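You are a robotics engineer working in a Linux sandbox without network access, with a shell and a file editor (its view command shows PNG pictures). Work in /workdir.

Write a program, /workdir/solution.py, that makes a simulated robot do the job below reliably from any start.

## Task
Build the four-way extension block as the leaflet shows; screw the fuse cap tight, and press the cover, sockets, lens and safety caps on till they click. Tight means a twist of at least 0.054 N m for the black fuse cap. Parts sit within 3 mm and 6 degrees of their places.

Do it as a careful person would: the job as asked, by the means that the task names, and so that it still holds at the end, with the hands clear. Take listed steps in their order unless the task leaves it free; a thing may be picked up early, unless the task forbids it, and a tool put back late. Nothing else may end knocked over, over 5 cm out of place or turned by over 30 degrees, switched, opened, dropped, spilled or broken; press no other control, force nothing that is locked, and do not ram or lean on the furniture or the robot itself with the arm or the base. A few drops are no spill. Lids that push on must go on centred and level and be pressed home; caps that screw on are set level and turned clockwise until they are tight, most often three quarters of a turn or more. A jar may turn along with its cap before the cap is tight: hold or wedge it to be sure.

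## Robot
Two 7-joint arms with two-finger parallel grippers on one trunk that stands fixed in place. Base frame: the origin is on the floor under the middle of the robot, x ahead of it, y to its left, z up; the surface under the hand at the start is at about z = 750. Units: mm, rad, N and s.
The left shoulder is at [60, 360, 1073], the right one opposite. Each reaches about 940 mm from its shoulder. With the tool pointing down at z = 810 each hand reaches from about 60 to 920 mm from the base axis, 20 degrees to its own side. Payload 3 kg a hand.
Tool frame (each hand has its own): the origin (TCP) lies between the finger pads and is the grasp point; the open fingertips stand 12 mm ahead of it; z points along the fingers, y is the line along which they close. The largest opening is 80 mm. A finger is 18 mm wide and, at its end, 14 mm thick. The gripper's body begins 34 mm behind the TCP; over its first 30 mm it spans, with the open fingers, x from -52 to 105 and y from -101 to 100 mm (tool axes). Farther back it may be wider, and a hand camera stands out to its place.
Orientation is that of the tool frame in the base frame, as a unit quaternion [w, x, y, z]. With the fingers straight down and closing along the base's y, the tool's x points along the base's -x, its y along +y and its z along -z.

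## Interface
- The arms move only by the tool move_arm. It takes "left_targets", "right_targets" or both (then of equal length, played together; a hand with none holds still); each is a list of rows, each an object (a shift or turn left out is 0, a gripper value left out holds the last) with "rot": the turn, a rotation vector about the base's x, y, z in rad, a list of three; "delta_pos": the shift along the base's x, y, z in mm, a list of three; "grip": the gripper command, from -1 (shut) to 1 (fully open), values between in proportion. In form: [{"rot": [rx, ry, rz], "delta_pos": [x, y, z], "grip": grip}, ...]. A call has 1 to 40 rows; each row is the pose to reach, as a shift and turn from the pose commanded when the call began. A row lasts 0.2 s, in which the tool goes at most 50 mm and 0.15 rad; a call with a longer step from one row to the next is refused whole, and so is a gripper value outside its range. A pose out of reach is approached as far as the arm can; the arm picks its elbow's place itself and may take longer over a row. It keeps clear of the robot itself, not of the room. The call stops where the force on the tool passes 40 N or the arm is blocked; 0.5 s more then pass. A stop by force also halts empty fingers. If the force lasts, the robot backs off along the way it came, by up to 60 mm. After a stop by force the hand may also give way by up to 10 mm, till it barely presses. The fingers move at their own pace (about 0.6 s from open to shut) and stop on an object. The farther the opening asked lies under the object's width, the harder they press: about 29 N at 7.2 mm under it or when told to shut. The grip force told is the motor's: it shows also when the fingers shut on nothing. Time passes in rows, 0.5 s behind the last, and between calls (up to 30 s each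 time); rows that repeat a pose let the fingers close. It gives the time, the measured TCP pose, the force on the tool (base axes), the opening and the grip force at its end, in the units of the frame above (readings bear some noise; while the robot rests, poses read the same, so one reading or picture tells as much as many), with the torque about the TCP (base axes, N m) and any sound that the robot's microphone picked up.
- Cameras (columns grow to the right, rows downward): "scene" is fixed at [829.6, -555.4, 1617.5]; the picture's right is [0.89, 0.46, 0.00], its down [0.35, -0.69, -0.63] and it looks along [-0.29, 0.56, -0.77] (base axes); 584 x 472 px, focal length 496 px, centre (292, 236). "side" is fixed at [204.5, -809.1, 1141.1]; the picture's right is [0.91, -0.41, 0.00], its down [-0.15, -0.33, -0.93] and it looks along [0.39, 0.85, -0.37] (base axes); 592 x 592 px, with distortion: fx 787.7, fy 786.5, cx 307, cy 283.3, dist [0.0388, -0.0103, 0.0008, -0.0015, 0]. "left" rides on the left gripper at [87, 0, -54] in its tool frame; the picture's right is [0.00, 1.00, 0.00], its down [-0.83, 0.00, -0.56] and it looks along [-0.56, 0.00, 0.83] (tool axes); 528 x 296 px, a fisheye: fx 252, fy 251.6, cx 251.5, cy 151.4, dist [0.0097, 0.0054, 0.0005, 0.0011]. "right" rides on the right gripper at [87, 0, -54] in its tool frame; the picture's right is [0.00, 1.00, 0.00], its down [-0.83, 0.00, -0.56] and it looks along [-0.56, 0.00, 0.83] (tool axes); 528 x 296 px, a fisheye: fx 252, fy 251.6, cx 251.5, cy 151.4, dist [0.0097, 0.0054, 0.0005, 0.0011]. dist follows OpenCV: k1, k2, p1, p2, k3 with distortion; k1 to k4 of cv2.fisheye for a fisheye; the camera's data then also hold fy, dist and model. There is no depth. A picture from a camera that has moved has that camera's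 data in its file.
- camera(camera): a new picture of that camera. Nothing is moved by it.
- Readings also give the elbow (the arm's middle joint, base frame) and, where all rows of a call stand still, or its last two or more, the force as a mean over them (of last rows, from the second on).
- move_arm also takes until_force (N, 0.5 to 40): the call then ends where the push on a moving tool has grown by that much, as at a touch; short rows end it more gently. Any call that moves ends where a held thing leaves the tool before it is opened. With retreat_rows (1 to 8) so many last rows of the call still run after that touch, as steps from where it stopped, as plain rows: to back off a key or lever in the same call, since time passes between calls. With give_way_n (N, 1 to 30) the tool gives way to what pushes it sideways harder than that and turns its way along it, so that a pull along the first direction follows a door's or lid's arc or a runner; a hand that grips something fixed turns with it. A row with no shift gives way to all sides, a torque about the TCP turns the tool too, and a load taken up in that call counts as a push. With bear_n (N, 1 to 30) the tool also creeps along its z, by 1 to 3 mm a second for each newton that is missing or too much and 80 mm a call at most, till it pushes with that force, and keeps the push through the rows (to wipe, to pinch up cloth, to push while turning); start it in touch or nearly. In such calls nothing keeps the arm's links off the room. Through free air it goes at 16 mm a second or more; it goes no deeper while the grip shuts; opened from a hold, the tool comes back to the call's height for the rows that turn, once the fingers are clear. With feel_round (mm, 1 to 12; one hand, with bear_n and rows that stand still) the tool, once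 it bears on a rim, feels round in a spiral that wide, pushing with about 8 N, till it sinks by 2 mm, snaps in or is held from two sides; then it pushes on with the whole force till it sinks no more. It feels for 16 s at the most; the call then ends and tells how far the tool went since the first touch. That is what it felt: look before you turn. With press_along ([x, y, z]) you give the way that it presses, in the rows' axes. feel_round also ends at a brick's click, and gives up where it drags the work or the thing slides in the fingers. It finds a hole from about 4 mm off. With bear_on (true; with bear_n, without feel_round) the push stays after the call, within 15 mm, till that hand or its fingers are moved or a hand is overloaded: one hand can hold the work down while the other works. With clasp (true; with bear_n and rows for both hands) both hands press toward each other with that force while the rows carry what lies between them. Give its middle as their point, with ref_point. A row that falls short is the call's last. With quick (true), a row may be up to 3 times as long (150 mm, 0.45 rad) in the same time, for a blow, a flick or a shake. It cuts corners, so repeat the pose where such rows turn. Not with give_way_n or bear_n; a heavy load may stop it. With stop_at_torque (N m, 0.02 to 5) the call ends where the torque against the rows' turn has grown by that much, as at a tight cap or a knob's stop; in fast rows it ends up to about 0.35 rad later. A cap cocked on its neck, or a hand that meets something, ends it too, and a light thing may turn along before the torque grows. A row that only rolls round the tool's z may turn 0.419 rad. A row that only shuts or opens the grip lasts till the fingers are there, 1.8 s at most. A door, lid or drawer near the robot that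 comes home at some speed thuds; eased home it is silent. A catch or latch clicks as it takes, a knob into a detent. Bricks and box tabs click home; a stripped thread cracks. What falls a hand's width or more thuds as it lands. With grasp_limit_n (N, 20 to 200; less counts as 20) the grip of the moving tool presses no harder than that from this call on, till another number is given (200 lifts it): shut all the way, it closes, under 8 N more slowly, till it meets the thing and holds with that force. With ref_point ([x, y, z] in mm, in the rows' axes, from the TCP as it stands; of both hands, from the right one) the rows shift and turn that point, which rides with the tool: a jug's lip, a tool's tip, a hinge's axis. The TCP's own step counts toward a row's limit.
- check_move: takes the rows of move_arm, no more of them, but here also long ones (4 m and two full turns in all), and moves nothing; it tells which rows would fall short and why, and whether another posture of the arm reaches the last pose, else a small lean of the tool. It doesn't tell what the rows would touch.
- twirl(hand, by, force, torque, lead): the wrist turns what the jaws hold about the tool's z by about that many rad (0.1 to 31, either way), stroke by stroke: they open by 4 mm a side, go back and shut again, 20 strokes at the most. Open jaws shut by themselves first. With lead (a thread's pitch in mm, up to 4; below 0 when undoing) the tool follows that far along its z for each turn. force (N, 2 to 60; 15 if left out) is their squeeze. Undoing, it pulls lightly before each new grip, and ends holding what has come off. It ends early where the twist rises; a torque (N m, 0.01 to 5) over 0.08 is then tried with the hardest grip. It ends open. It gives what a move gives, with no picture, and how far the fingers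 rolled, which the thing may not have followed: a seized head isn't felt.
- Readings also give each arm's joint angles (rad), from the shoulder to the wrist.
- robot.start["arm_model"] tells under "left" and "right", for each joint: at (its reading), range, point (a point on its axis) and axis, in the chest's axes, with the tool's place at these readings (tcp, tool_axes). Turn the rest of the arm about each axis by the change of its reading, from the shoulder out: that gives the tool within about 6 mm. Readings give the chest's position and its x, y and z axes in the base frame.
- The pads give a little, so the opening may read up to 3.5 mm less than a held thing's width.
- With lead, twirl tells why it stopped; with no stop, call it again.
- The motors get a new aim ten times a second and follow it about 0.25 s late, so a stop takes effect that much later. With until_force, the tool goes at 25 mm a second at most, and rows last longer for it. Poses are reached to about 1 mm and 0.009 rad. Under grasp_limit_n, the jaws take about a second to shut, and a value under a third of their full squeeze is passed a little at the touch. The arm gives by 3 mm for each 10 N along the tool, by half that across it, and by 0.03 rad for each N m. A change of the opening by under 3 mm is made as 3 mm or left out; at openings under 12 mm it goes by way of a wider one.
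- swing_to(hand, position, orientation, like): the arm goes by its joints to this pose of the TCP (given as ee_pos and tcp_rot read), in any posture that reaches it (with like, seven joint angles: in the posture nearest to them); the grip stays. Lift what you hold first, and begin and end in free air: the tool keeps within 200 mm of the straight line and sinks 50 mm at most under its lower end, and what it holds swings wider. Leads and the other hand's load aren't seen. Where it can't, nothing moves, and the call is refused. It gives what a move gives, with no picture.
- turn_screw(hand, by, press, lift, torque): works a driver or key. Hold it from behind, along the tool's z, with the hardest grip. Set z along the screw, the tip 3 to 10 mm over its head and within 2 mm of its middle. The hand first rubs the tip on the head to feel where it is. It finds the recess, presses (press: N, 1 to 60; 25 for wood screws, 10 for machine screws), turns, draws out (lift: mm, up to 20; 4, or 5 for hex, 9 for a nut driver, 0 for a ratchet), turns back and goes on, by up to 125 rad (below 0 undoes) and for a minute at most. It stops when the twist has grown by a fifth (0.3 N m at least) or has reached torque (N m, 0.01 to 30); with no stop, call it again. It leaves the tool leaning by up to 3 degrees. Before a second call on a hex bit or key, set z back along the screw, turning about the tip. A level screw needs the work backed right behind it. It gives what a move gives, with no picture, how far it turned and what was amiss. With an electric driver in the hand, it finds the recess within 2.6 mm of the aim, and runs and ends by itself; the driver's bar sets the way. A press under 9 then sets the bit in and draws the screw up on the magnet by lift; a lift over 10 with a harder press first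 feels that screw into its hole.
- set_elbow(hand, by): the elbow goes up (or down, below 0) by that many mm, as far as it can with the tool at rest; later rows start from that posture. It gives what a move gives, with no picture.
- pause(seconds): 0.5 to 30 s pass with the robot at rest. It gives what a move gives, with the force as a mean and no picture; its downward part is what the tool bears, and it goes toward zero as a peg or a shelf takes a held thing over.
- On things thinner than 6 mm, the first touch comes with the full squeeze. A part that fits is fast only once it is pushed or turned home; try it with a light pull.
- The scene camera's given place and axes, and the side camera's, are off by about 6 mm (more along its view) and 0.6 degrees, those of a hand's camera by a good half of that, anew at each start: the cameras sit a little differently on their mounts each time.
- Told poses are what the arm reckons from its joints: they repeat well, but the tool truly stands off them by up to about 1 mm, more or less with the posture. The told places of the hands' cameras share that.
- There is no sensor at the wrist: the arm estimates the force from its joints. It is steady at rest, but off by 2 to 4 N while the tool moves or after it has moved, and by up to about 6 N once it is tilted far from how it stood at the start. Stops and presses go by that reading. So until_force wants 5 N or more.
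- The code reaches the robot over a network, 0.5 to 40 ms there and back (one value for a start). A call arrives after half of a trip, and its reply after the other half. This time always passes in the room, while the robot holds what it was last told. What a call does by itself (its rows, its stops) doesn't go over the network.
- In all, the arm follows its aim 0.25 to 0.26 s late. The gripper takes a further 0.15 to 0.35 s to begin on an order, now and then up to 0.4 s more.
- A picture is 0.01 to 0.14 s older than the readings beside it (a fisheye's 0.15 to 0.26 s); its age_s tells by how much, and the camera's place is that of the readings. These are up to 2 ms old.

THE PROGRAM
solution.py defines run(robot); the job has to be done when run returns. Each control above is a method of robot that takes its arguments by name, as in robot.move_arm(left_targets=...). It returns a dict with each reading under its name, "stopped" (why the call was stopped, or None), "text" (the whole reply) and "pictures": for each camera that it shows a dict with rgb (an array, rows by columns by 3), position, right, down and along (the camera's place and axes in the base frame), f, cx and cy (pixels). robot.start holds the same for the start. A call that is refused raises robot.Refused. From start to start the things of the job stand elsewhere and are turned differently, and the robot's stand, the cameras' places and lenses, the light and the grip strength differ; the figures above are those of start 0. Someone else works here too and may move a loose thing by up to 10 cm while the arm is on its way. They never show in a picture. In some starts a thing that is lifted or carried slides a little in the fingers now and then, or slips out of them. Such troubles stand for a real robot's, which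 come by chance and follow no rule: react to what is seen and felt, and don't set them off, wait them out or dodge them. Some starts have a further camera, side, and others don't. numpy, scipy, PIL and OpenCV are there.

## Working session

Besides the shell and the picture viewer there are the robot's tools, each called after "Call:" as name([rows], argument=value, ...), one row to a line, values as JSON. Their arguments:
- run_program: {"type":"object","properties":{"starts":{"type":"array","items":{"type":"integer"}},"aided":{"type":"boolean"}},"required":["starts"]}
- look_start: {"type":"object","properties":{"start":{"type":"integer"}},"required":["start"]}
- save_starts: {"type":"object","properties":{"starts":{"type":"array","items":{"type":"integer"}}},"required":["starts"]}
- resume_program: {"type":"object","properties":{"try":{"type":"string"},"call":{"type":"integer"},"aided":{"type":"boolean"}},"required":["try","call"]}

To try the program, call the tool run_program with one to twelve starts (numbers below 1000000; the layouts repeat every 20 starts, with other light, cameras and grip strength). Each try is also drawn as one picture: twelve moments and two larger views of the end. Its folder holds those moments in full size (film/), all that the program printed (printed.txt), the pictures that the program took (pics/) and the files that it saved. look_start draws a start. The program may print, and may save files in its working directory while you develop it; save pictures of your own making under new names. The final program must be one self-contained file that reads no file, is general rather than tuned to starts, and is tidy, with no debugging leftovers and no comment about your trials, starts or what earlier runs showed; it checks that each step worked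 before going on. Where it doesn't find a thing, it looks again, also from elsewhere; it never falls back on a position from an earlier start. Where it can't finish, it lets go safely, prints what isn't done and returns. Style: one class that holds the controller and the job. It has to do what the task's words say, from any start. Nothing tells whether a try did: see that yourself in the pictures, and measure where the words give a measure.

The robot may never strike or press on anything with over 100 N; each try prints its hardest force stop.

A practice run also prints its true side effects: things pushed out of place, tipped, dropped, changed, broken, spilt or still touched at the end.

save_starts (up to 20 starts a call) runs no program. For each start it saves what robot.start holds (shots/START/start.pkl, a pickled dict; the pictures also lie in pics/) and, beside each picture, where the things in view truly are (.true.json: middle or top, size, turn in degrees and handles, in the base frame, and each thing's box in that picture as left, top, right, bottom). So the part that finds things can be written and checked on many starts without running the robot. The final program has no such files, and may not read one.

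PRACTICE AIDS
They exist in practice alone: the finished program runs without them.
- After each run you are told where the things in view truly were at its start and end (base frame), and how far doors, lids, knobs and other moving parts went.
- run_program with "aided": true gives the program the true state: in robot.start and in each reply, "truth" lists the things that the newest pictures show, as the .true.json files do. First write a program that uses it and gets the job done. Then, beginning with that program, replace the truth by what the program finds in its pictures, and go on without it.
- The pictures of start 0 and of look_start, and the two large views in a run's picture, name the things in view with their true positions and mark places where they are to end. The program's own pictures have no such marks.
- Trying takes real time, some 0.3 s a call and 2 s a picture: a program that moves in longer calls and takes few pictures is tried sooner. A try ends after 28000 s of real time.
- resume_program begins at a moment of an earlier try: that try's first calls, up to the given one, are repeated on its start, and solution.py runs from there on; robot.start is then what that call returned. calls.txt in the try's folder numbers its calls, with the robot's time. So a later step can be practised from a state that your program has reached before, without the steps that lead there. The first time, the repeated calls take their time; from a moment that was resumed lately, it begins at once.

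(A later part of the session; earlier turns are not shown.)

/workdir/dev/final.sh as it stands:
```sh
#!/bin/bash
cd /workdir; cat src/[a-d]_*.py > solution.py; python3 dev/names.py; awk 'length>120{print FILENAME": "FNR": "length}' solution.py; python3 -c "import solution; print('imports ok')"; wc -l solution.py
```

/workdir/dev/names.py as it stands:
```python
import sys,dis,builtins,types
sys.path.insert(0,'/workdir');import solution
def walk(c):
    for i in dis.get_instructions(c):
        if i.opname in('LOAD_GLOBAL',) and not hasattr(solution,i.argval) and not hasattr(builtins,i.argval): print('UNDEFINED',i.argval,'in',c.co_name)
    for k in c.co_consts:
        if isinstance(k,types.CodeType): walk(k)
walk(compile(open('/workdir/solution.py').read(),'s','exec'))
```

Call:
run_program(starts=[160,162,164,166,167,168,169,170,171,172,174,175], aided=true)

```text
start 160: the program ran to its end; ended at 899 s after 526 calls; force stops 0; side effects: none; picture: runs/038_start160/film.png
truly, at the start (base frame, mm): black mains inlet middle [744.0, 474.0, 773.0], turned 57.0 degrees; brown contact rail middle [525.0, 355.0, 778.0], turned -90.0 degrees; green contact rail middle [575.0, 355.0, 778.0], turned -90.0 degrees; blue contact rail middle [625.0, 355.0, 778.0], turned -90.0 degrees; red push switch middle [695.0, 325.0, 779.0], turned -90.0 degrees; cartridge fuse middle [695.0, 270.0, 778.0], turned -90.0 degrees; white extension block cover middle [690.0, 50.0, 769.0], turned -90.0 degrees; black fuse cap middle [700.0, -170.0, 770.0], turned -90.0 degrees; orange pilot lens middle [700.0, -225.0, 777.0], turned -90.0 degrees; grey socket insert middle [535.0, -180.0, 769.0], turned -90.0 degrees; grey socket insert middle [448.0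, -369.0, 763.0], turned 45.0 degrees; grey socket insert middle [617.0, -180.0, 769.0], turned -90.0 degrees; grey socket insert middle [617.0, -255.0, 769.0], turned -90.0 degrees; yellow safety cap middle [444.0, -280.0, 762.0], turned -159.0 degrees; yellow safety cap middle [617.0, -330.0, 776.0], turned -90.0 degrees; white extension block base middle [580.0, 50.0, 778.0], turned -90.0 degrees
truly, at the end (base frame, mm): black mains inlet middle [580.0, 203.0, 776.0], turned -90.0 degrees; brown contact rail middle [566.0, -3.0, 775.0], turned -90.0 degrees; green contact rail middle [581.0, -3.0, 775.0], turned -90.0 degrees; blue contact rail middle [596.0, -3.0, 775.0], turned -90.0 degrees; red push switch middle [581.0, 170.0, 782.0], turned -90.0 degrees; cartridge fuse middle [581.0, 114.0, 792.0], turned -105.0 degrees; white extension block cover middle [581.0, 50.0, 786.0], turned -90.0 degrees; black fuse cap middle [581.0, 114.0, 804.0], turned -60.0 degrees; orange pilot lens middle [581.0, 142.0, 796.0], turned -43.0 degrees; grey socket insert middle [581.0, -78.0, 794.0], turned -90.0 degrees; grey socket insert middle [581.0, 72.0, 794.0], turned 90.0 degrees; grey socket insert middle [581.0, -28.0, 794.0], turned -90.0 degrees; grey socket insert middle [581.0, 22.0, 794.0], turned -90.0 degrees; yellow safety cap middle [581.0, -28.0, 803.0], turned -90.0 degrees; yellow safety cap middle [581.0, -78.0, 803.0], turned -90.0 degrees
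truly, parts that move: top left built-in cupboard drawer slides from 0 (shut) to 353 (open) mm: 0 at the start, 0 to 0 on the way, 0 at the end
The extension block is built.

start 162: the program ran to its end; ended at 1094 s after 647 calls; force stops 0; side effects: none; picture: runs/038_start162/film.png
truly, at the start (base frame, mm): black mains inlet middle [695.0, 340.0, 773.0], turned -90.0 degrees; brown contact rail middle [525.0, 305.0, 778.0], turned -90.0 degrees; green contact rail middle [575.0, 305.0, 778.0], turned -90.0 degrees; blue contact rail middle [625.0, 305.0, 778.0], turned -90.0 degrees; red push switch middle [735.0, 427.0, 779.0], turned 12.0 degrees; cartridge fuse middle [695.0, 220.0, 778.0], turned -90.0 degrees; white extension block cover middle [690.0, 0.0, 769.0], turned -90.0 degrees; black fuse cap middle [700.0, -220.0, 770.0], turned -90.0 degrees; orange pilot lens middle [700.0, -275.0, 777.0], turned -90.0 degrees; grey socket insert middle [535.0, -230.0, 769.0], turned -90.0 degrees; grey socket insert middle [437.0, -315.0, 757.0], turned -107.0 degrees; grey socket insert middle [617.0, -230.0, 769.0], turned -90.0 degrees; grey socket insert middle [617.0, -305.0, 769.0], turned -90.0 degrees; yellow safety cap middle [535.0, -380.0, 776.0], turned -90.0 degrees; yellow safety cap middle [617.0, -380.0, 776.0], turned -90.0 degrees; white extension block base middle [580.0, 0.0, 778.0], turned -90.0 degrees
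truly, at the end (base frame, mm): black mains inlet middle [579.0, 153.0, 776.0], turned -90.0 degrees; brown contact rail middle [565.0, -52.0, 775.0], turned -90.0 degrees; green contact rail middle [580.0, -53.0, 775.0], turned -90.0 degrees; blue contact rail middle [595.0, -53.0, 775.0], turned -90.0 degrees; red push switch middle [580.0, 121.0, 782.0], turned -90.0 degrees; cartridge fuse middle [580.0, 65.0, 792.0], turned -106.0 degrees; white extension block cover middle [580.0, 0.0, 786.0], turned -90.0 degrees; black fuse cap middle [580.0, 64.0, 804.0], turned -53.0 degrees; orange pilot lens middle [580.0, 92.0, 796.0], turned -44.0 degrees; grey socket insert middle [580.0, -28.0, 794.0], turned -90.0 degrees; grey socket insert middle [580.0, -128.0, 794.0], turned -90.0 degrees; grey socket insert middle [580.0, -78.0, 794.0], turned -90.0 degrees; grey socket insert middle [580.0, 22.0, 794.0], turned -90.0 degrees; yellow safety cap middle [580.0, -78.0, 803.0], turned -90.0 degrees; yellow safety cap middle [580.0, -128.0, 803.0], turned -90.0 degrees
truly, parts that move: top left built-in cupboard drawer slides from 0 (shut) to 353 (open) mm: 0 at the start, 0 to 0 on the way, 0 at the end
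The extension block is built.

start 164: the program ran to its end; ended at 1041 s after 572 calls; force stops 0; side effects: none; picture: runs/038_start164/film.png
truly, at the start (base frame, mm): black mains inlet middle [754.0, 469.0, 773.0], turned -111.0 degrees; brown contact rail middle [525.0, 355.0, 778.0], turned -90.0 degrees; green contact rail middle [575.0, 355.0, 778.0], turned -90.0 degrees; blue contact rail middle [625.0, 355.0, 778.0], turned -90.0 degrees; red push switch middle [670.0, 490.0, 779.0], turned 92.0 degrees; cartridge fuse middle [695.0, 270.0, 778.0], turned -90.0 degrees; white extension block cover middle [690.0, 50.0, 769.0], turned -90.0 degrees; black fuse cap middle [700.0, -170.0, 770.0], turned -90.0 degrees; orange pilot lens middle [700.0, -225.0, 777.0], turned -90.0 degrees; grey socket insert middle [449.0, -205.0, 762.0], turned -15.0 degrees; grey socket insert middle [436.0, -308.0, 757.0], turned -150.0 degrees; grey socket insert middle [617.0, -180.0, 769.0], turned -90.0 degrees; grey socket insert middle [617.0, -255.0, 769.0], turned -90.0 degrees; yellow safety cap middle [535.0, -330.0, 776.0], turned -90.0 degrees; yellow safety cap middle [617.0, -330.0, 776.0], turned -90.0 degrees; white extension block base middle [580.0, 50.0, 778.0], turned -90.0 degrees
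truly, at the end (base frame, mm): black mains inlet middle [580.0, 203.0, 776.0], turned -90.0 degrees; brown contact rail middle [565.0, -3.0, 775.0], turned -90.0 degrees; green contact rail middle [581.0, -3.0, 775.0], turned -90.0 degrees; blue contact rail middle [595.0, -3.0, 775.0], turned -90.0 degrees; red push switch middle [581.0, 170.0, 782.0], turned -90.0 degrees; cartridge fuse middle [580.0, 114.0, 792.0], turned -105.0 degrees; white extension block cover middle [580.0, 50.0, 786.0], turned -90.0 degrees; black fuse cap middle [580.0, 114.0, 804.0], turned -60.0 degrees; orange pilot lens middle [580.0, 142.0, 796.0], turned -44.0 degrees; grey socket insert middle [580.0, 72.0, 794.0], turned 90.0 degrees; grey socket insert middle [580.0, -78.0, 794.0], turned -90.0 degrees; grey socket insert middle [580.0, -28.0, 794.0], turned -90.0 degrees; grey socket insert middle [580.0, 22.0, 794.0], turned -90.0 degrees; yellow safety cap middle [580.0, -28.0, 803.0], turned -90.0 degrees; yellow safety cap middle [580.0, -78.0, 803.0], turned -90.0 degrees
The extension block is built.

start 166: the program ran to its end; ended at 880 s after 533 calls; force stops 0; side effects: none; picture: runs/038_start166/film.png
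truly, at the start (base frame, mm): black mains inlet middle [736.0, 418.0, 773.0], turned 94.0 degrees; brown contact rail middle [575.0, 305.0, 778.0], turned -90.0 degrees; green contact rail middle [625.0, 305.0, 778.0], turned -90.0 degrees; blue contact rail middle [675.0, 305.0, 778.0], turned -90.0 degrees; red push switch middle [745.0, 275.0, 779.0], turned -90.0 degrees; cartridge fuse middle [745.0, 220.0, 778.0], turned -90.0 degrees; white extension block cover middle [740.0, 0.0, 769.0], turned -90.0 degrees; black fuse cap middle [750.0, -220.0, 770.0], turned -90.0 degrees; orange pilot lens middle [750.0, -275.0, 777.0], turned -90.0 degrees; grey socket insert middle [585.0, -230.0, 769.0], turned -90.0 degrees; grey socket insert middle [496.0, -205.0, 759.0], turned 101.0 degrees; grey socket insert middle [667.0, -230.0, 769.0], turned -90.0 degrees; grey socket insert middle [667.0, -305.0, 769.0], turned -90.0 degrees; yellow safety cap middle [506.0, -441.0, 762.0], turned 94.0 degrees; yellow safety cap middle [667.0, -380.0, 776.0], turned -90.0 degrees; white extension block base middle [630.0, 0.0, 778.0], turned -90.0 degrees
truly, at the end (base frame, mm): black mains inlet middle [630.0, 153.0, 776.0], turned -90.0 degrees; brown contact rail middle [616.0, -53.0, 775.0], turned -90.0 degrees; green contact rail middle [631.0, -52.0, 775.0], turned -90.0 degrees; blue contact rail middle [646.0, -52.0, 775.0], turned -90.0 degrees; red push switch middle [631.0, 121.0, 782.0], turned -90.0 degrees; cartridge fuse middle [631.0, 65.0, 792.0], turned -105.0 degrees; white extension block cover middle [631.0, 1.0, 786.0], turned -90.0 degrees; black fuse cap middle [631.0, 65.0, 804.0], turned -75.0 degrees; orange pilot lens middle [631.0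, 93.0, 796.0], turned -30.0 degrees; grey socket insert middle [631.0, -27.0, 794.0], turned -90.0 degrees; grey socket insert middle [631.0, -127.0, 794.0], turned 90.0 degrees; grey socket insert middle [631.0, -77.0, 794.0], turned -90.0 degrees; grey socket insert middle [631.0, 23.0, 794.0], turned -90.0 degrees; yellow safety cap middle [631.0, -77.0, 803.0], turned 90.0 degrees; yellow safety cap middle [631.0, -127.0, 803.0], turned -90.0 degrees
truly, parts that move: top left built-in cupboard drawer slides from 0 (shut) to 353 (open) mm: 0 at the start, 0 to 0 on the way, 0 at the end
The extension block is built.

start 167: the program ran to its end; ended at 1098 s after 596 calls; force stops 0; side effects: none; picture: runs/038_start167/film.png
truly, at the start (base frame, mm): black mains inlet middle [810.0, 376.0, 773.0], turned -124.0 degrees; brown contact rail middle [625.0, 255.0, 778.0], turned -90.0 degrees; green contact rail middle [675.0, 255.0, 778.0], turned -90.0 degrees; blue contact rail middle [725.0, 255.0, 778.0], turned -90.0 degrees; red push switch middle [795.0, 225.0, 779.0], turned -90.0 degrees; cartridge fuse middle [795.0, 170.0, 778.0], turned -90.0 degrees; white extension block cover middle [790.0, -50.0, 769.0], turned -90.0 degrees; black fuse cap middle [800.0, -270.0, 770.0], turned -90.0 degrees; orange pilot lens middle [800.0, -325.0, 777.0], turned -90.0 degrees; grey socket insert middle [534.0, -294.0, 757.0], turned -85.0 degrees; grey socket insert middle [635.0, -355.0, 769.0], turned -90.0 degrees; grey socket insert middle [717.0, -280.0, 769.0], turned -90.0 degrees; grey socket insert middle [717.0, -355.0, 769.0], turned -90.0 degrees; yellow safety cap middle [538.0, -218.0, 762.0], turned 114.0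 degrees; yellow safety cap middle [717.0, -430.0, 776.0], turned -90.0 degrees; white extension block base middle [680.0, -50.0, 778.0], turned -90.0 degrees
truly, at the end (base frame, mm): black mains inlet middle [680.0, 104.0, 776.0], turned -90.0 degrees; brown contact rail middle [666.0, -102.0, 775.0], turned -90.0 degrees; green contact rail middle [681.0, -102.0, 775.0], turned -90.0 degrees; blue contact rail middle [696.0, -103.0, 775.0], turned -90.0 degrees; red push switch middle [681.0, 71.0, 782.0], turned -90.0 degrees; cartridge fuse middle [681.0, 15.0, 792.0], turned -105.0 degrees; white extension block cover middle [681.0, -50.0, 786.0], turned -90.0 degrees; black fuse cap middle [681.0, 14.0, 804.0], turned -60.0 degrees; orange pilot lens middle [681.0, 42.0, 796.0], turned -30.0 degrees; grey socket insert middle [681.0, -178.0, 794.0], turned -90.0 degrees; grey socket insert middle [681.0, -128.0, 794.0], turned -90.0 degrees; grey socket insert middle [681.0, -28.0, 794.0], turned 90.0 degrees; grey socket insert middle [681.0, -78.0, 794.0], turned -90.0 degrees; yellow safety cap middle [681.0, -128.0, 803.0], turned 90.0 degrees; yellow safety cap middle [681.0, -178.0, 803.0], turned -90.0 degrees
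truly, parts that move: top left built-in cupboard drawer slides from 0 (shut) to 353 (open) mm: 0 at the start, 0 to 0 on the way, 0 at the end
The extension block is built.

start 168: the program ran to its end; ended at 1321 s after 744 calls; force stops 0; side effects: none; picture: runs/038_start168/film.png
truly, at the start (base frame, mm): black mains inlet middle [836.0, 585.0, 773.0], turned -138.0 degrees; brown contact rail middle [675.0, 455.0, 778.0], turned -90.0 degrees; green contact rail middle [725.0, 455.0, 778.0], turned -90.0 degrees; blue contact rail middle [775.0, 455.0, 778.0], turned -90.0 degrees; red push switch middle [845.0, 425.0, 779.0], turned -90.0 degrees; cartridge fuse middle [845.0, 370.0, 778.0], turned -90.0 degrees; white extension block cover middle [840.0, 150.0, 769.0], turned -90.0 degrees; black fuse cap middle [850.0, -70.0, 770.0], turned -90.0 degrees; orange pilot lens middle [850.0, -125.0, 777.0], turned -90.0 degrees; grey socket insert middle [596.0, -8.0, 759.0], turned -101.0 degrees; grey socket insert middle [685.0, -155.0, 769.0], turned -90.0 degrees; grey socket insert middle [767.0, -80.0, 769.0], turned -90.0 degrees; grey socket insert middle [767.0, -155.0, 769.0], turned -90.0 degrees; yellow safety cap middle [584.0, -230.0, 762.0], turned -152.0 degrees; yellow safety cap middle [767.0, -230.0, 776.0], turned -90.0 degrees; grey trousers middle [594.0, -793.0, 764.0], its own corners (two of the hem, then the upper outer ends) [[372.0, -1060.0, 752.0], [568.0, -1222.0, 756.0], [804.0, -852.0, 756.0], [932.0, -576.0, 756.0]], the middle of its top edge [884.0, -745.0, 752.0], 54% lying open
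truly, at the end (base frame, mm): black mains inlet middle [729.0, 303.0, 776.0], turned -90.0 degrees; brown contact rail middle [715.0, 98.0, 775.0], turned -90.0 degrees; green contact rail middle [730.0, 97.0, 775.0], turned -90.0 degrees; blue contact rail middle [745.0, 97.0, 775.0], turned -90.0 degrees; red push switch middle [730.0, 271.0, 782.0], turned 90.0 degrees; cartridge fuse middle [730.0, 214.0, 792.0], turned -104.0 degrees; white extension block cover middle [730.0, 150.0, 786.0], turned -90.0 degrees; black fuse cap middle [730.0, 214.0, 804.0], turned 131.0 degrees; orange pilot lens middle [730.0, 242.0, 796.0], turned 92.0 degrees; grey socket insert middle [730.0, 22.0, 794.0], turned -90.0 degrees; grey socket insert middle [730.0, 122.0, 794.0], turned -90.0 degrees; grey socket insert middle [730.0, 72.0, 794.0], turned -90.0 degrees; grey socket insert middle [730.0, 172.0, 794.0], turned -90.0 degrees; yellow safety cap middle [730.0, 72.0, 803.0], turned -90.0 degrees; yellow safety cap middle [730.0, 22.0, 803.0], turned -90.0 degrees
The extension block is built.

start 169: the program ran to its end; ended at 1134 s after 671 calls; force stops 0; side effects: none; picture: runs/038_start169/film.png
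truly, at the start (base frame, mm): black mains inlet middle [700.0, 520.0, 773.0], turned 16.0 degrees; brown contact rail middle [525.0, 405.0, 778.0], turned -90.0 degrees; green contact rail middle [575.0, 405.0, 778.0], turned -90.0 degrees; blue contact rail middle [625.0, 405.0, 778.0], turned -90.0 degrees; red push switch middle [695.0, 375.0, 779.0], turned -90.0 degrees; cartridge fuse middle [695.0, 320.0, 778.0], turned -90.0 degrees; white extension block cover middle [690.0, 100.0, 769.0], turned -90.0 degrees; black fuse cap middle [700.0, -120.0, 770.0], turned -90.0 degrees; orange pilot lens middle [700.0, -175.0, 777.0], turned -90.0 degrees; grey socket insert middle [440.0, -190.0, 757.0], turned 80.0 degrees; grey socket insert middle [430.0, -125.0, 757.0], turned -172.0 degrees; grey socket insert middle [617.0, -130.0, 769.0], turned -90.0 degrees; grey socket insert middle [617.0, -205.0, 769.0], turned -90.0 degrees; yellow safety cap middle [448.0, -299.0, 762.0], turned 144.0 degrees; yellow safety cap middle [617.0, -280.0, 776.0], turned -90.0 degrees; white extension block base middle [580.0, 100.0, 778.0], turned -90.0 degrees
truly, at the end (base frame, mm): black mains inlet middle [581.0, 254.0, 776.0], turned -90.0 degrees; brown contact rail middle [565.0, 48.0, 775.0], turned -90.0 degrees; green contact rail middle [580.0, 47.0, 775.0], turned -90.0 degrees; blue contact rail middle [595.0, 47.0, 775.0], turned -90.0 degrees; red push switch middle [580.0, 220.0, 782.0], turned 90.0 degrees; cartridge fuse middle [580.0, 164.0, 792.0], turned -105.0 degrees; white extension block cover middle [580.0, 101.0, 786.0], turned -90.0 degrees; black fuse cap middle [580.0, 165.0, 804.0], turned -60.0 degrees; orange pilot lens middle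 [580.0, 193.0, 796.0], turned -45.0 degrees; grey socket insert middle [580.0, -27.0, 794.0], turned 89.0 degrees; grey socket insert middle [580.0, 73.0, 794.0], turned -90.0 degrees; grey socket insert middle [580.0, 123.0, 794.0], turned -90.0 degrees; grey socket insert middle [580.0, 23.0, 794.0], turned -90.0 degrees; yellow safety cap middle [580.0, 23.0, 803.0], turned 90.0 degrees; yellow safety cap middle [580.0, -27.0, 803.0], turned -90.0 degrees; white extension block base middle [580.0, 101.0, 778.0], turned -90.0 degrees
truly, parts that move: top left built-in cupboard drawer slides from 0 (shut) to 353 (open) mm: 0 at the start, 0 to 0 on the way, 0 at the end
The extension block is built.

start 170: the program ran to its end; ended at 1041 s after 588 calls; force stops 0; side effects: none; picture: runs/038_start170/film.png
truly, at the start (base frame, mm): black mains inlet middle [745.0, 372.0, 773.0], turned 27.0 degrees; brown contact rail middle [525.0, 255.0, 778.0], turned -90.0 degrees; green contact rail middle [575.0, 255.0, 778.0], turned -90.0 degrees; blue contact rail middle [625.0, 255.0, 778.0], turned -90.0 degrees; red push switch middle [664.0, 379.0, 779.0], turned -73.0 degrees; cartridge fuse middle [695.0, 170.0, 778.0], turned -90.0 degrees; white extension block cover middle [690.0, -50.0, 769.0], turned -90.0 degrees; black fuse cap middle [700.0, -270.0, 770.0], turned -90.0 degrees; orange pilot lens middle [700.0, -325.0, 777.0], turned -90.0 degrees; grey socket insert middle [535.0, -280.0, 769.0], turned -90.0 degrees; grey socket insert middle [448.0, -271.0, 763.0], turned -42.0 degrees; grey socket insert middle [617.0, -280.0, 769.0], turned -90.0 degrees; grey socket insert middle [617.0, -355.0, 769.0],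 turned -90.0 degrees; yellow safety cap middle [439.0, -443.0, 762.0], turned -62.0 degrees; yellow safety cap middle [617.0, -430.0, 776.0], turned -90.0 degrees; white extension block base middle [580.0, -50.0, 778.0], turned -90.0 degrees
truly, at the end (base frame, mm): black mains inlet middle [580.0, 103.0, 776.0], turned -90.0 degrees; brown contact rail middle [565.0, -102.0, 775.0], turned -90.0 degrees; green contact rail middle [581.0, -103.0, 775.0], turned -90.0 degrees; blue contact rail middle [595.0, -103.0, 775.0], turned -90.0 degrees; red push switch middle [580.0, 71.0, 782.0], turned -90.0 degrees; cartridge fuse middle [580.0, 14.0, 792.0], turned -128.0 degrees; white extension block cover middle [580.0, -50.0, 786.0], turned -90.0 degrees; black fuse cap middle [580.0, 14.0, 804.0], turned -75.0 degrees; orange pilot lens middle [580.0, 42.0, 796.0], turned -30.0 degrees; grey socket insert middle [580.0, -178.0, 794.0], turned -90.0 degrees; grey socket insert middle [580.0, -28.0, 794.0], turned 90.0 degrees; grey socket insert middle [580.0, -128.0, 794.0], turned -90.0 degrees; grey socket insert middle [580.0, -78.0, 794.0], turned -90.0 degrees; yellow safety cap middle [580.0, -128.0, 803.0], turned -90.0 degrees; yellow safety cap middle [580.0, -178.0, 803.0], turned -90.0 degrees
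truly, parts that move: top left built-in cupboard drawer slides from 0 (shut) to 353 (open) mm: 0 at the start, 0 to 0 on the way, 0 at the end
The extension block is built.

start 171: the program ran to its end; ended at 1037 s after 584 calls; force stops 0; side effects: none; picture: runs/038_start171/film.png
truly, at the start (base frame, mm): black mains inlet middle [617.0, 540.0, 773.0], turned -88.0 degrees; brown contact rail middle [525.0, 405.0, 778.0], turned -90.0 degrees; green contact rail middle [575.0, 405.0, 778.0], turned -90.0 degrees; blue contact rail middle [625.0, 405.0, 778.0], turned -90.0 degrees; red push switch middle [714.0, 519.0, 779.0], turned -138.0 degrees; cartridge fuse middle [695.0, 320.0, 778.0], turned -90.0 degrees; white extension block cover middle [690.0, 100.0, 769.0], turned -90.0 degrees; black fuse cap middle [700.0, -120.0, 770.0], turned -90.0 degrees; orange pilot lens middle [700.0, -175.0, 777.0], turned -90.0 degrees; grey socket insert middle [443.0, -43.0, 759.0], turned -131.0 degrees; grey socket insert middle [443.0, -121.0, 759.0], turned 134.0 degrees; grey socket insert middle [617.0, -130.0, 769.0], turned -90.0 degrees; grey socket insert middle [617.0, -205.0, 769.0], turned -90.0 degrees; yellow safety cap middle [454.0, -188.0, 762.0], turned -47.0 degrees; yellow safety cap middle [617.0, -280.0, 776.0], turned -90.0 degrees; white extension block base middle [580.0, 100.0, 778.0], turned -90.0 degrees
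truly, at the end (base frame, mm): black mains inlet middle [580.0, 253.0, 776.0], turned -89.0 degrees; brown contact rail middle [565.0, 48.0, 775.0], turned -90.0 degrees; green contact rail middle [581.0, 47.0, 775.0], turned -90.0 degrees; blue contact rail middle [596.0, 47.0, 775.0], turned -90.0 degrees; red push switch middle [580.0, 220.0, 782.0], turned 90.0 degrees; cartridge fuse middle [580.0, 165.0, 792.0], turned -105.0 degrees; white extension block cover middle [580.0, 100.0, 786.0], turned -90.0 degrees; black fuse cap middle [580.0, 164.0, 804.0], turned -60.0 degrees; orange pilot lens middle [580.0, 192.0, 796.0], turned -44.0 degrees; grey socket insert middle [580.0, 22.0, 794.0], turned 90.0 degrees; grey socket insert middle [580.0, 122.0, 794.0], turned 90.0 degrees; grey socket insert middle [580.0, 72.0, 794.0], turned -90.0 degrees; grey socket insert middle [580.0, -28.0, 794.0], turned -90.0 degrees; yellow safety cap middle [580.0, 22.0, 803.0], turned -90.0 degrees; yellow safety cap middle [580.0, -28.0, 803.0], turned -90.0 degrees; white extension block base middle [580.0, 100.0, 778.0], turned -90.0 degrees
truly, parts that move: top left built-in cupboard drawer slides from 0 (shut) to 353 (open) mm: 0 at the start, 0 to 0 on the way, 0 at the end
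The extension block is built.

start 172: the program ran to its end; ended at 866 s after 529 calls; force stops 0; side effects: none; picture: runs/038_start172/film.png
truly, at the start (base frame, mm): black mains inlet middle [669.0, 431.0, 773.0], turned 66.0 degrees; brown contact rail middle [525.0, 305.0, 778.0], turned -90.0 degrees; green contact rail middle [575.0, 305.0, 778.0], turned -90.0 degrees; blue contact rail middle [625.0, 305.0, 778.0], turned -90.0 degrees; red push switch middle [728.0, 414.0, 779.0], turned 136.0 degrees; cartridge fuse middle [695.0, 220.0, 778.0], turned -90.0 degrees; white extension block cover middle [690.0, 0.0, 769.0], turned -90.0 degrees; black fuse cap middle [700.0, -220.0, 770.0], turned -90.0 degrees; orange pilot lens middle [700.0, -275.0, 777.0], turned -90.0 degrees; grey socket insert middle [434.0, -230.0, 757.0], turned 112.0 degrees; grey socket insert middle [535.0, -305.0, 769.0], turned -90.0 degrees; grey socket insert middle [617.0, -230.0, 769.0], turned -90.0 degrees; grey socket insert middle [617.0, -305.0, 769.0], turned -90.0 degrees; yellow safety cap middle [430.0, -349.0, 762.0], turned -98.0 degrees; yellow safety cap middle [617.0, -380.0, 776.0], turned -90.0 degrees; white extension block base middle [580.0, 0.0, 778.0], turned -90.0 degrees
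truly, at the end (base frame, mm): black mains inlet middle [580.0, 153.0, 776.0], turned -90.0 degrees; brown contact rail middle [566.0, -52.0, 775.0], turned -90.0 degrees; green contact rail middle [581.0, -53.0, 775.0], turned -90.0 degrees; blue contact rail middle [596.0, -53.0, 775.0], turned -90.0 degrees; red push switch middle [581.0, 120.0, 782.0], turned 90.0 degrees; cartridge fuse middle [581.0, 64.0, 792.0], turned -105.0 degrees; white extension block cover middle [581.0, 0.0, 786.0], turned -90.0 degrees; black fuse cap middle [581.0, 64.0, 804.0], turned -61.0 degrees; orange pilot lens middle [581.0, 92.0, 796.0], turned -45.0 degrees; grey socket insert middle [580.0, -128.0, 794.0], turned 90.0 degrees; grey socket insert middle [580.0, -28.0, 794.0], turned -90.0 degrees; grey socket insert middle [580.0, -78.0, 794.0], turned -90.0 degrees; grey socket insert middle [581.0, 22.0, 794.0], turned -90.0 degrees; yellow safety cap middle [580.0, -78.0, 803.0], turned -90.0 degrees; yellow safety cap middle [580.0, -128.0, 803.0], turned -90.0 degrees
truly, parts that move: top left built-in cupboard drawer slides from 0 (shut) to 353 (open) mm: 0 at the start, 0 to 0 on the way, 0 at the end
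The extension block is built.

start 174: the program ran to its end; ended at 998 s after 600 calls; force stops 0; side effects: none; picture: runs/038_start174/film.png
truly, at the start (base frame, mm): black mains inlet middle [724.0, 583.0, 773.0], turned -76.0 degrees; brown contact rail middle [625.0, 455.0, 778.0], turned -90.0 degrees; green contact rail middle [675.0, 455.0, 778.0], turned -90.0 degrees; blue contact rail middle [725.0, 455.0, 778.0], turned -90.0 degrees; red push switch middle [795.0, 425.0, 779.0], turned -90.0 degrees; cartridge fuse middle [795.0, 370.0, 778.0], turned -90.0 degrees; white extension block cover middle [790.0, 150.0, 769.0], turned -90.0 degrees; black fuse cap middle [800.0, -70.0, 770.0], turned -90.0 degrees; orange pilot lens middle [800.0, -125.0, 777.0], turned -90.0 degrees; grey socket insert middle [539.0, -87.0, 757.0], turned -99.0 degrees; grey socket insert middle [528.0, -196.0, 757.0], turned -31.0 degrees; grey socket insert middle [717.0, -80.0, 769.0], turned -90.0 degrees; grey socket insert middle [717.0, -155.0, 769.0], turned -90.0 degrees; yellow safety cap middle [635.0, -230.0, 776.0], turned -90.0 degrees; yellow safety cap middle [717.0, -230.0, 776.0], turned -90.0 degrees; white extension block base middle [680.0, 150.0, 778.0], turned -90.0 degrees
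truly, at the end (base frame, mm): black mains inlet middle [680.0, 304.0, 776.0], turned -90.0 degrees; brown contact rail middle [666.0, 98.0, 775.0], turned -90.0 degrees; green contact rail middle [681.0, 98.0, 775.0], turned -90.0 degrees; blue contact rail middle [696.0, 97.0, 775.0], turned -90.0 degrees; red push switch middle [680.0, 270.0, 782.0], turned 90.0 degrees; cartridge fuse middle [680.0, 214.0, 792.0], turned -105.0 degrees; white extension block cover middle [681.0, 150.0, 786.0], turned -90.0 degrees; black fuse cap middle [680.0, 214.0, 804.0], turned -45.0 degrees; orange pilot lens middle [680.0, 242.0, 796.0], turned -135.0 degrees; grey socket insert middle [681.0, 122.0, 794.0], turned -90.0 degrees; grey socket insert middle [681.0, 22.0, 794.0], turned -90.0 degrees; grey socket insert middle [680.0, 172.0, 794.0], turned -90.0 degrees; grey socket insert middle [681.0, 72.0, 794.0], turned -90.0 degrees; yellow safety cap middle [681.0, 72.0, 803.0], turned -90.0 degrees; yellow safety cap middle [681.0, 22.0, 803.0], turned -90.0 degrees
The extension block is built.

start 175: the program ran to its end; ended at 1129 s after 652 calls; force stops 0; side effects: none; picture: runs/038_start175/film.png
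truly, at the start (base frame, mm): black mains inlet middle [745.0, 290.0, 773.0], turned -90.0 degrees; brown contact rail middle [575.0, 255.0, 778.0], turned -90.0 degrees; green contact rail middle [625.0, 255.0, 778.0], turned -90.0 degrees; blue contact rail middle [675.0, 255.0, 778.0], turned -90.0 degrees; red push switch middle [784.0, 361.0, 779.0], turned 9.0 degrees; cartridge fuse middle [745.0, 170.0, 778.0], turned -90.0 degrees; white extension block cover middle [740.0, -50.0, 769.0], turned -90.0 degrees; black fuse cap middle [750.0, -270.0, 770.0], turned -90.0 degrees; orange pilot lens middle [750.0, -325.0, 777.0], turned -90.0 degrees; grey socket insert middle [585.0, -280.0, 769.0], turned -90.0 degrees; grey socket insert middle [484.0, -236.0, 757.0], turned -27.0 degrees; grey socket insert middle [667.0, -280.0, 769.0], turned -90.0 degrees; grey socket insert middle [667.0, -355.0, 769.0], turned -90.0 degrees; yellow safety cap middle [479.0, -306.0, 762.0], turned -97.0 degrees; yellow safety cap middle [667.0, -430.0, 776.0], turned -90.0 degrees; white extension block base middle [630.0, -50.0, 778.0], turned -90.0 degrees
truly, at the end (base frame, mm): black mains inlet middle [630.0, 103.0, 776.0], turned -90.0 degrees; brown contact rail middle [616.0, -103.0, 775.0], turned -90.0 degrees; green contact rail middle [631.0, -103.0, 775.0], turned -90.0 degrees; blue contact rail middle [646.0, -104.0, 775.0], turned -90.0 degrees; red push switch middle [630.0, 70.0, 782.0], turned -90.0 degrees; cartridge fuse middle [630.0, 14.0, 792.0], turned -105.0 degrees; white extension block cover middle [630.0, -50.0, 786.0], turned -90.0 degrees; black fuse cap middle [630.0, 14.0, 804.0], turned -71.0 degrees; orange pilot lens middle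 [630.0, 42.0, 796.0], turned -30.0 degrees; grey socket insert middle [630.0, -78.0, 794.0], turned -90.0 degrees; grey socket insert middle [630.0, -178.0, 794.0], turned 90.0 degrees; grey socket insert middle [630.0, -128.0, 794.0], turned -90.0 degrees; grey socket insert middle [630.0, -28.0, 794.0], turned -90.0 degrees; yellow safety cap middle [630.0, -128.0, 803.0], turned -90.0 degrees; yellow safety cap middle [630.0, -178.0, 803.0], turned -90.0 degrees
truly, parts that move: top left built-in cupboard drawer slides from 0 (shut) to 353 (open) mm: 0 at the start, 0 to 0 on the way, 0 at the end
The extension block is built.
```

```bash
cd /workdir; python3 dev/ev.py 038
```

```text
160 E380 bluerail4:insp@225 | fusecap7:yaw@[-60.0] | socket9:rubx8@366 | socket10:rub@402 | socket12:lean@444
162 E371 inlet0:LOST@101,MOUNT@103,exam@127,leanx2@136,rescue@136,rub@189 | brownrail2:rubx4@245 | bluerail4:slid@298(0.0 0.0 3.0|0.1 -0.0 -0.1),rubx4@305 | cover5:ERRblock@342(-4.3 0.7 1.1) | fusecap7:LOST@384,MOUNT@386,exam@411,yaw@[-53.0] | socket9:rubx3@497 | socket10:rubx2@528
164 E404 greenrail3:rubx9@202 | fusecap7:yaw@[-59.0] | socket10:rubx8@414 | socket12:TAKE@460,exam@483,leanx2@491
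166 E362 inlet0:slid@106(0.2 0.0 2.5|-0.0 0.0 0.0) | greenrail3:slid@188(0.0 0.0 2.6|-0.0 0.0 0.0) | cover5:slid@247(0.4 0.1 2.6|-0.0 0.0 0.0),rub@254,ERRblock@261(-3.9 -0.3 1.9) | fusecap7:yaw@[-75.0] | socket9:lean@364,rubx3@380 | socket11:rubx2@438 | socket12:rub@469
167 E370 switch1:slid@130(-0.7 -0.1 1.9|0.0 -0.0 -0.0) | fusecap7:yaw@[-60.0] | socket9:rubx2@376 | socket10:LOST@396,MOUNT@398,exam@423,rubx3@446 | socket11:relay@461 | socket12:rubx6@529
168 E426 inlet0:slid@101(0.6 -0.1 2.5|0.0 0.0 -0.0) | greenrail3:rubx23@193,INS@213,slid@217(0.5 -0.1 2.4|0.1 0.0 -0.1) | fusecap7:relay@319,TAKE@343,exam@369,yaw@[131.0] | lens8:relay@417,exam@458 | socket9:lean@498,rub@514 | socket10:rub@546 | socket12:relay@592,LOST@622,MOUNT@624,exam@649,rub@677
169 E403 inlet0:slid@106(0.2 -0.0 2.7|0.0 0.0 -0.0) | switch1:slid@138(-0.5 -0.0 3.0|0.0 0.0 -0.0) | brownrail2:LOST@161,MOUNT@163,exam@187,rescue@194 | fusecap7:yaw@[-60.0] | socket9:rubx8@452 | socket10:rub@490 | socket11:rub@519 | safetycap14:LOST@601,MOUNT@603,exam@629,slid@646(-0.3 0.2 2.0|-0.0 -0.0 0.0),ERRheldx2@646(0.1 -3.4 1.6),rubx10@653
170 E372 brownrail2:LOST@151,MOUNT@153,exam@177 | cover5:rubx7@288,ERRblock@302(4.2 -1.0 0.7),insp@302 | fusecap7:yaw@[-74.0] | socket9:rubx16@420 | socket10:rub@464 | socket12:lean@506,rub@525
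171 E409 brownrail2:rub@167 | cover5:rubx2@251,ERRblock@260(4.3 -0.2 2.2) | fusecap7:yaw@[-60.0] | socket9:slid@371(-0.4 -0.1 4.4|-0.0 -0.0 -0.0),rubx15@374 | socket10:slid@410(-0.3 -0.0 5.1|-0.0 0.0 -0.0),rubx7@417 | socket11:lean@436,relay@436,rub@476 | socket12:lean@489,relay@489
172 E371 cover5:ERRblock@260(4.6 -0.4 2.3),insp@260 | fusecap7:yaw@[-61.0] | socket9:rubx2@379 | socket11:rub@439
174 E423 inlet0:rub@109 | cover5:ERRblock@256(-3.7 1.9 1.6) | fusecap7:relay@292,TAKE@313,exam@339,yaw@[-45.0] | socket9:rubx3@435 | socket12:slid@529(-0.2 0.0 2.0|0.0 0.0 0.0)
175 E361 inlet0:ERRheldx2@102(-0.5 1.1 2.6),rubx8@109 | greenrail3:slid@195(-0.0 -0.0 2.5|0.0 -0.0 -0.0) | cover5:ERRblock@266(3.7 -0.6 2.3),insp@266 | fusecap7:LOST@312,MOUNT@314,exam@341,yaw@[-71.0] | socket9:rubx4@428 | socket10:rub@460 | socket12:LOST@510,MOUNT@512,exam@539,relay@546,rub@588
```

```bash
cd /workdir; dev/final.sh; cp solution.py tmp/final_v2.py; grep -n -i -E "truth|open\(|pickle|debug|start ?[0-9]|trial|print\(" solution.py; sed -n '/    def take(self/,/    def grasp/p;/    def choose(self/,/    def fit(self/p' solution.py; python3 -m pyflakes solution.py 2>&1 | head
```

```text
imports ok
1536 solution.py
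517:        trials = [place((scaled + 1e-3 * axis) * spread) for axis in np.eye(len(spread))]
522:            moved = project(view.lens, np.array([carry(trial[n], edges.points) for trial in trials]))
842:            print("The extension block is built.")
844:            print(f"Stopped: {trouble}. Not fitted: {', '.join(kind.name for kind, _ in LEAFLET[len(self.fitted):])}.")
1531:            print("A part was heard to come loose and has not clicked again.")
    def take(self, way, goal):
        """Looks closely at a part and picks it up; gives the transfer begun, or None."""
        arm, item, known, expected = way.arm, way.item, way.item.pose, middle(way.item)
        above = raised(way.source @ way.grip.frame, 55)
        asides = sorted((above @ spin(z=turn) for turn in (-0.8, 0.8)),
                        key=lambda tool: abs(wrist_of(arm, tool)[1] - ROLL_MIDDLE))
        first = self.look_from(arm, asides[self.doubts(item) % 2])
        if not self.confirm(first, item):
            return self.doubt(item)
        limit, way = way.cost + 2, self.plan([arm], item, goal)
        if way.cost > limit or length(middle(item) - expected) > 20:
            return None
        second = self.look_from(arm, raised(way.source @ way.grip.frame, 25), way.grip.width + 14)
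        seen = self.settle([first, second], item)
        if item.views:
            item.pose = known
            seen = unless_beaten(self.settle([*item.views, first, second], item), [seen])
        if seen.score < (FAINT if item.views else 0.85 * CLEAR):
            return self.doubt(item)
        item.pose = seen.pose
        way = self.plan([arm], item, goal)
        return way if way.cost < limit + 2 and self.pinch(way) else None

    def pinch(self, way):
        """Lowers the fingers round a measured part and lifts it; tells whether they got it."""
        arm, tool = way.arm, way.source @ way.grip.frame
        there = self.travel(arm, raised(tool, 22), way.grip.width + 9) and self.lower(arm, tool, TOUCH_N, 4) < 2.5
        if there:
            self.grasp(way, tool)
            self.forget(way.item)
        if not arm.held:
            self.snags += [carry(tool, (0, side * (way.grip.width / 2 + 12), 6)) for side in (1, -1)]
        self.rise(arm, 25)
        if not there:
            self.take_stock(way.item.kind)
        return arm.held is not None

    def grasp(self, way, tool):
    def choose(self, kind, goal):
        """The next transfer toward a goal, or None.  Of like parts, one on the block goes first, then the lowest."""
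        there = [item for item in self.stock(kind) if self.on_block(middle(item))]
        ways = [self.plan(self.arms, item, goal) for item in there or self.stock(kind)]
        return min((way for way in ways if way.arm), key=lambda way: way.cost + way.item.pose[2, 3] / 10, default=None)

    def make_room(self, item):
        """Puts aside a part that lies close to one that no hand gets at; tells whether there is such a part."""
        for other in self.loose:
            gap = gap_to(other.body, carry(inverse(other.pose) @ item.pose, item.body.points)).min()
            goals = [inverse(self.block) @ place for place in self.free_places(other)
                     if length(place[:3, 3] - middle(item)) > 100]
            if goals and gap < 25 and other is not item and not other.kind.tippy:
                way = self.plan(self.arms, other, goals[0])
                if way.arm:
                    self.convey(way, goals[0])
                    return True
        return False

    def convey(self, way, goal):
        """Carries out a transfer toward a goal; tells whether the part is fitted by it."""
        way = self.take(way, goal)
        if way and way.onward:
            way = self.hand_over(way)
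        if way and not way.final:
            self.set_down(way.arm, self.block @ way.target)
        return bool(way and way.final and self.mount(way))

    def fit(self, kind, goal):
python3.13: No module named pyflakes
```

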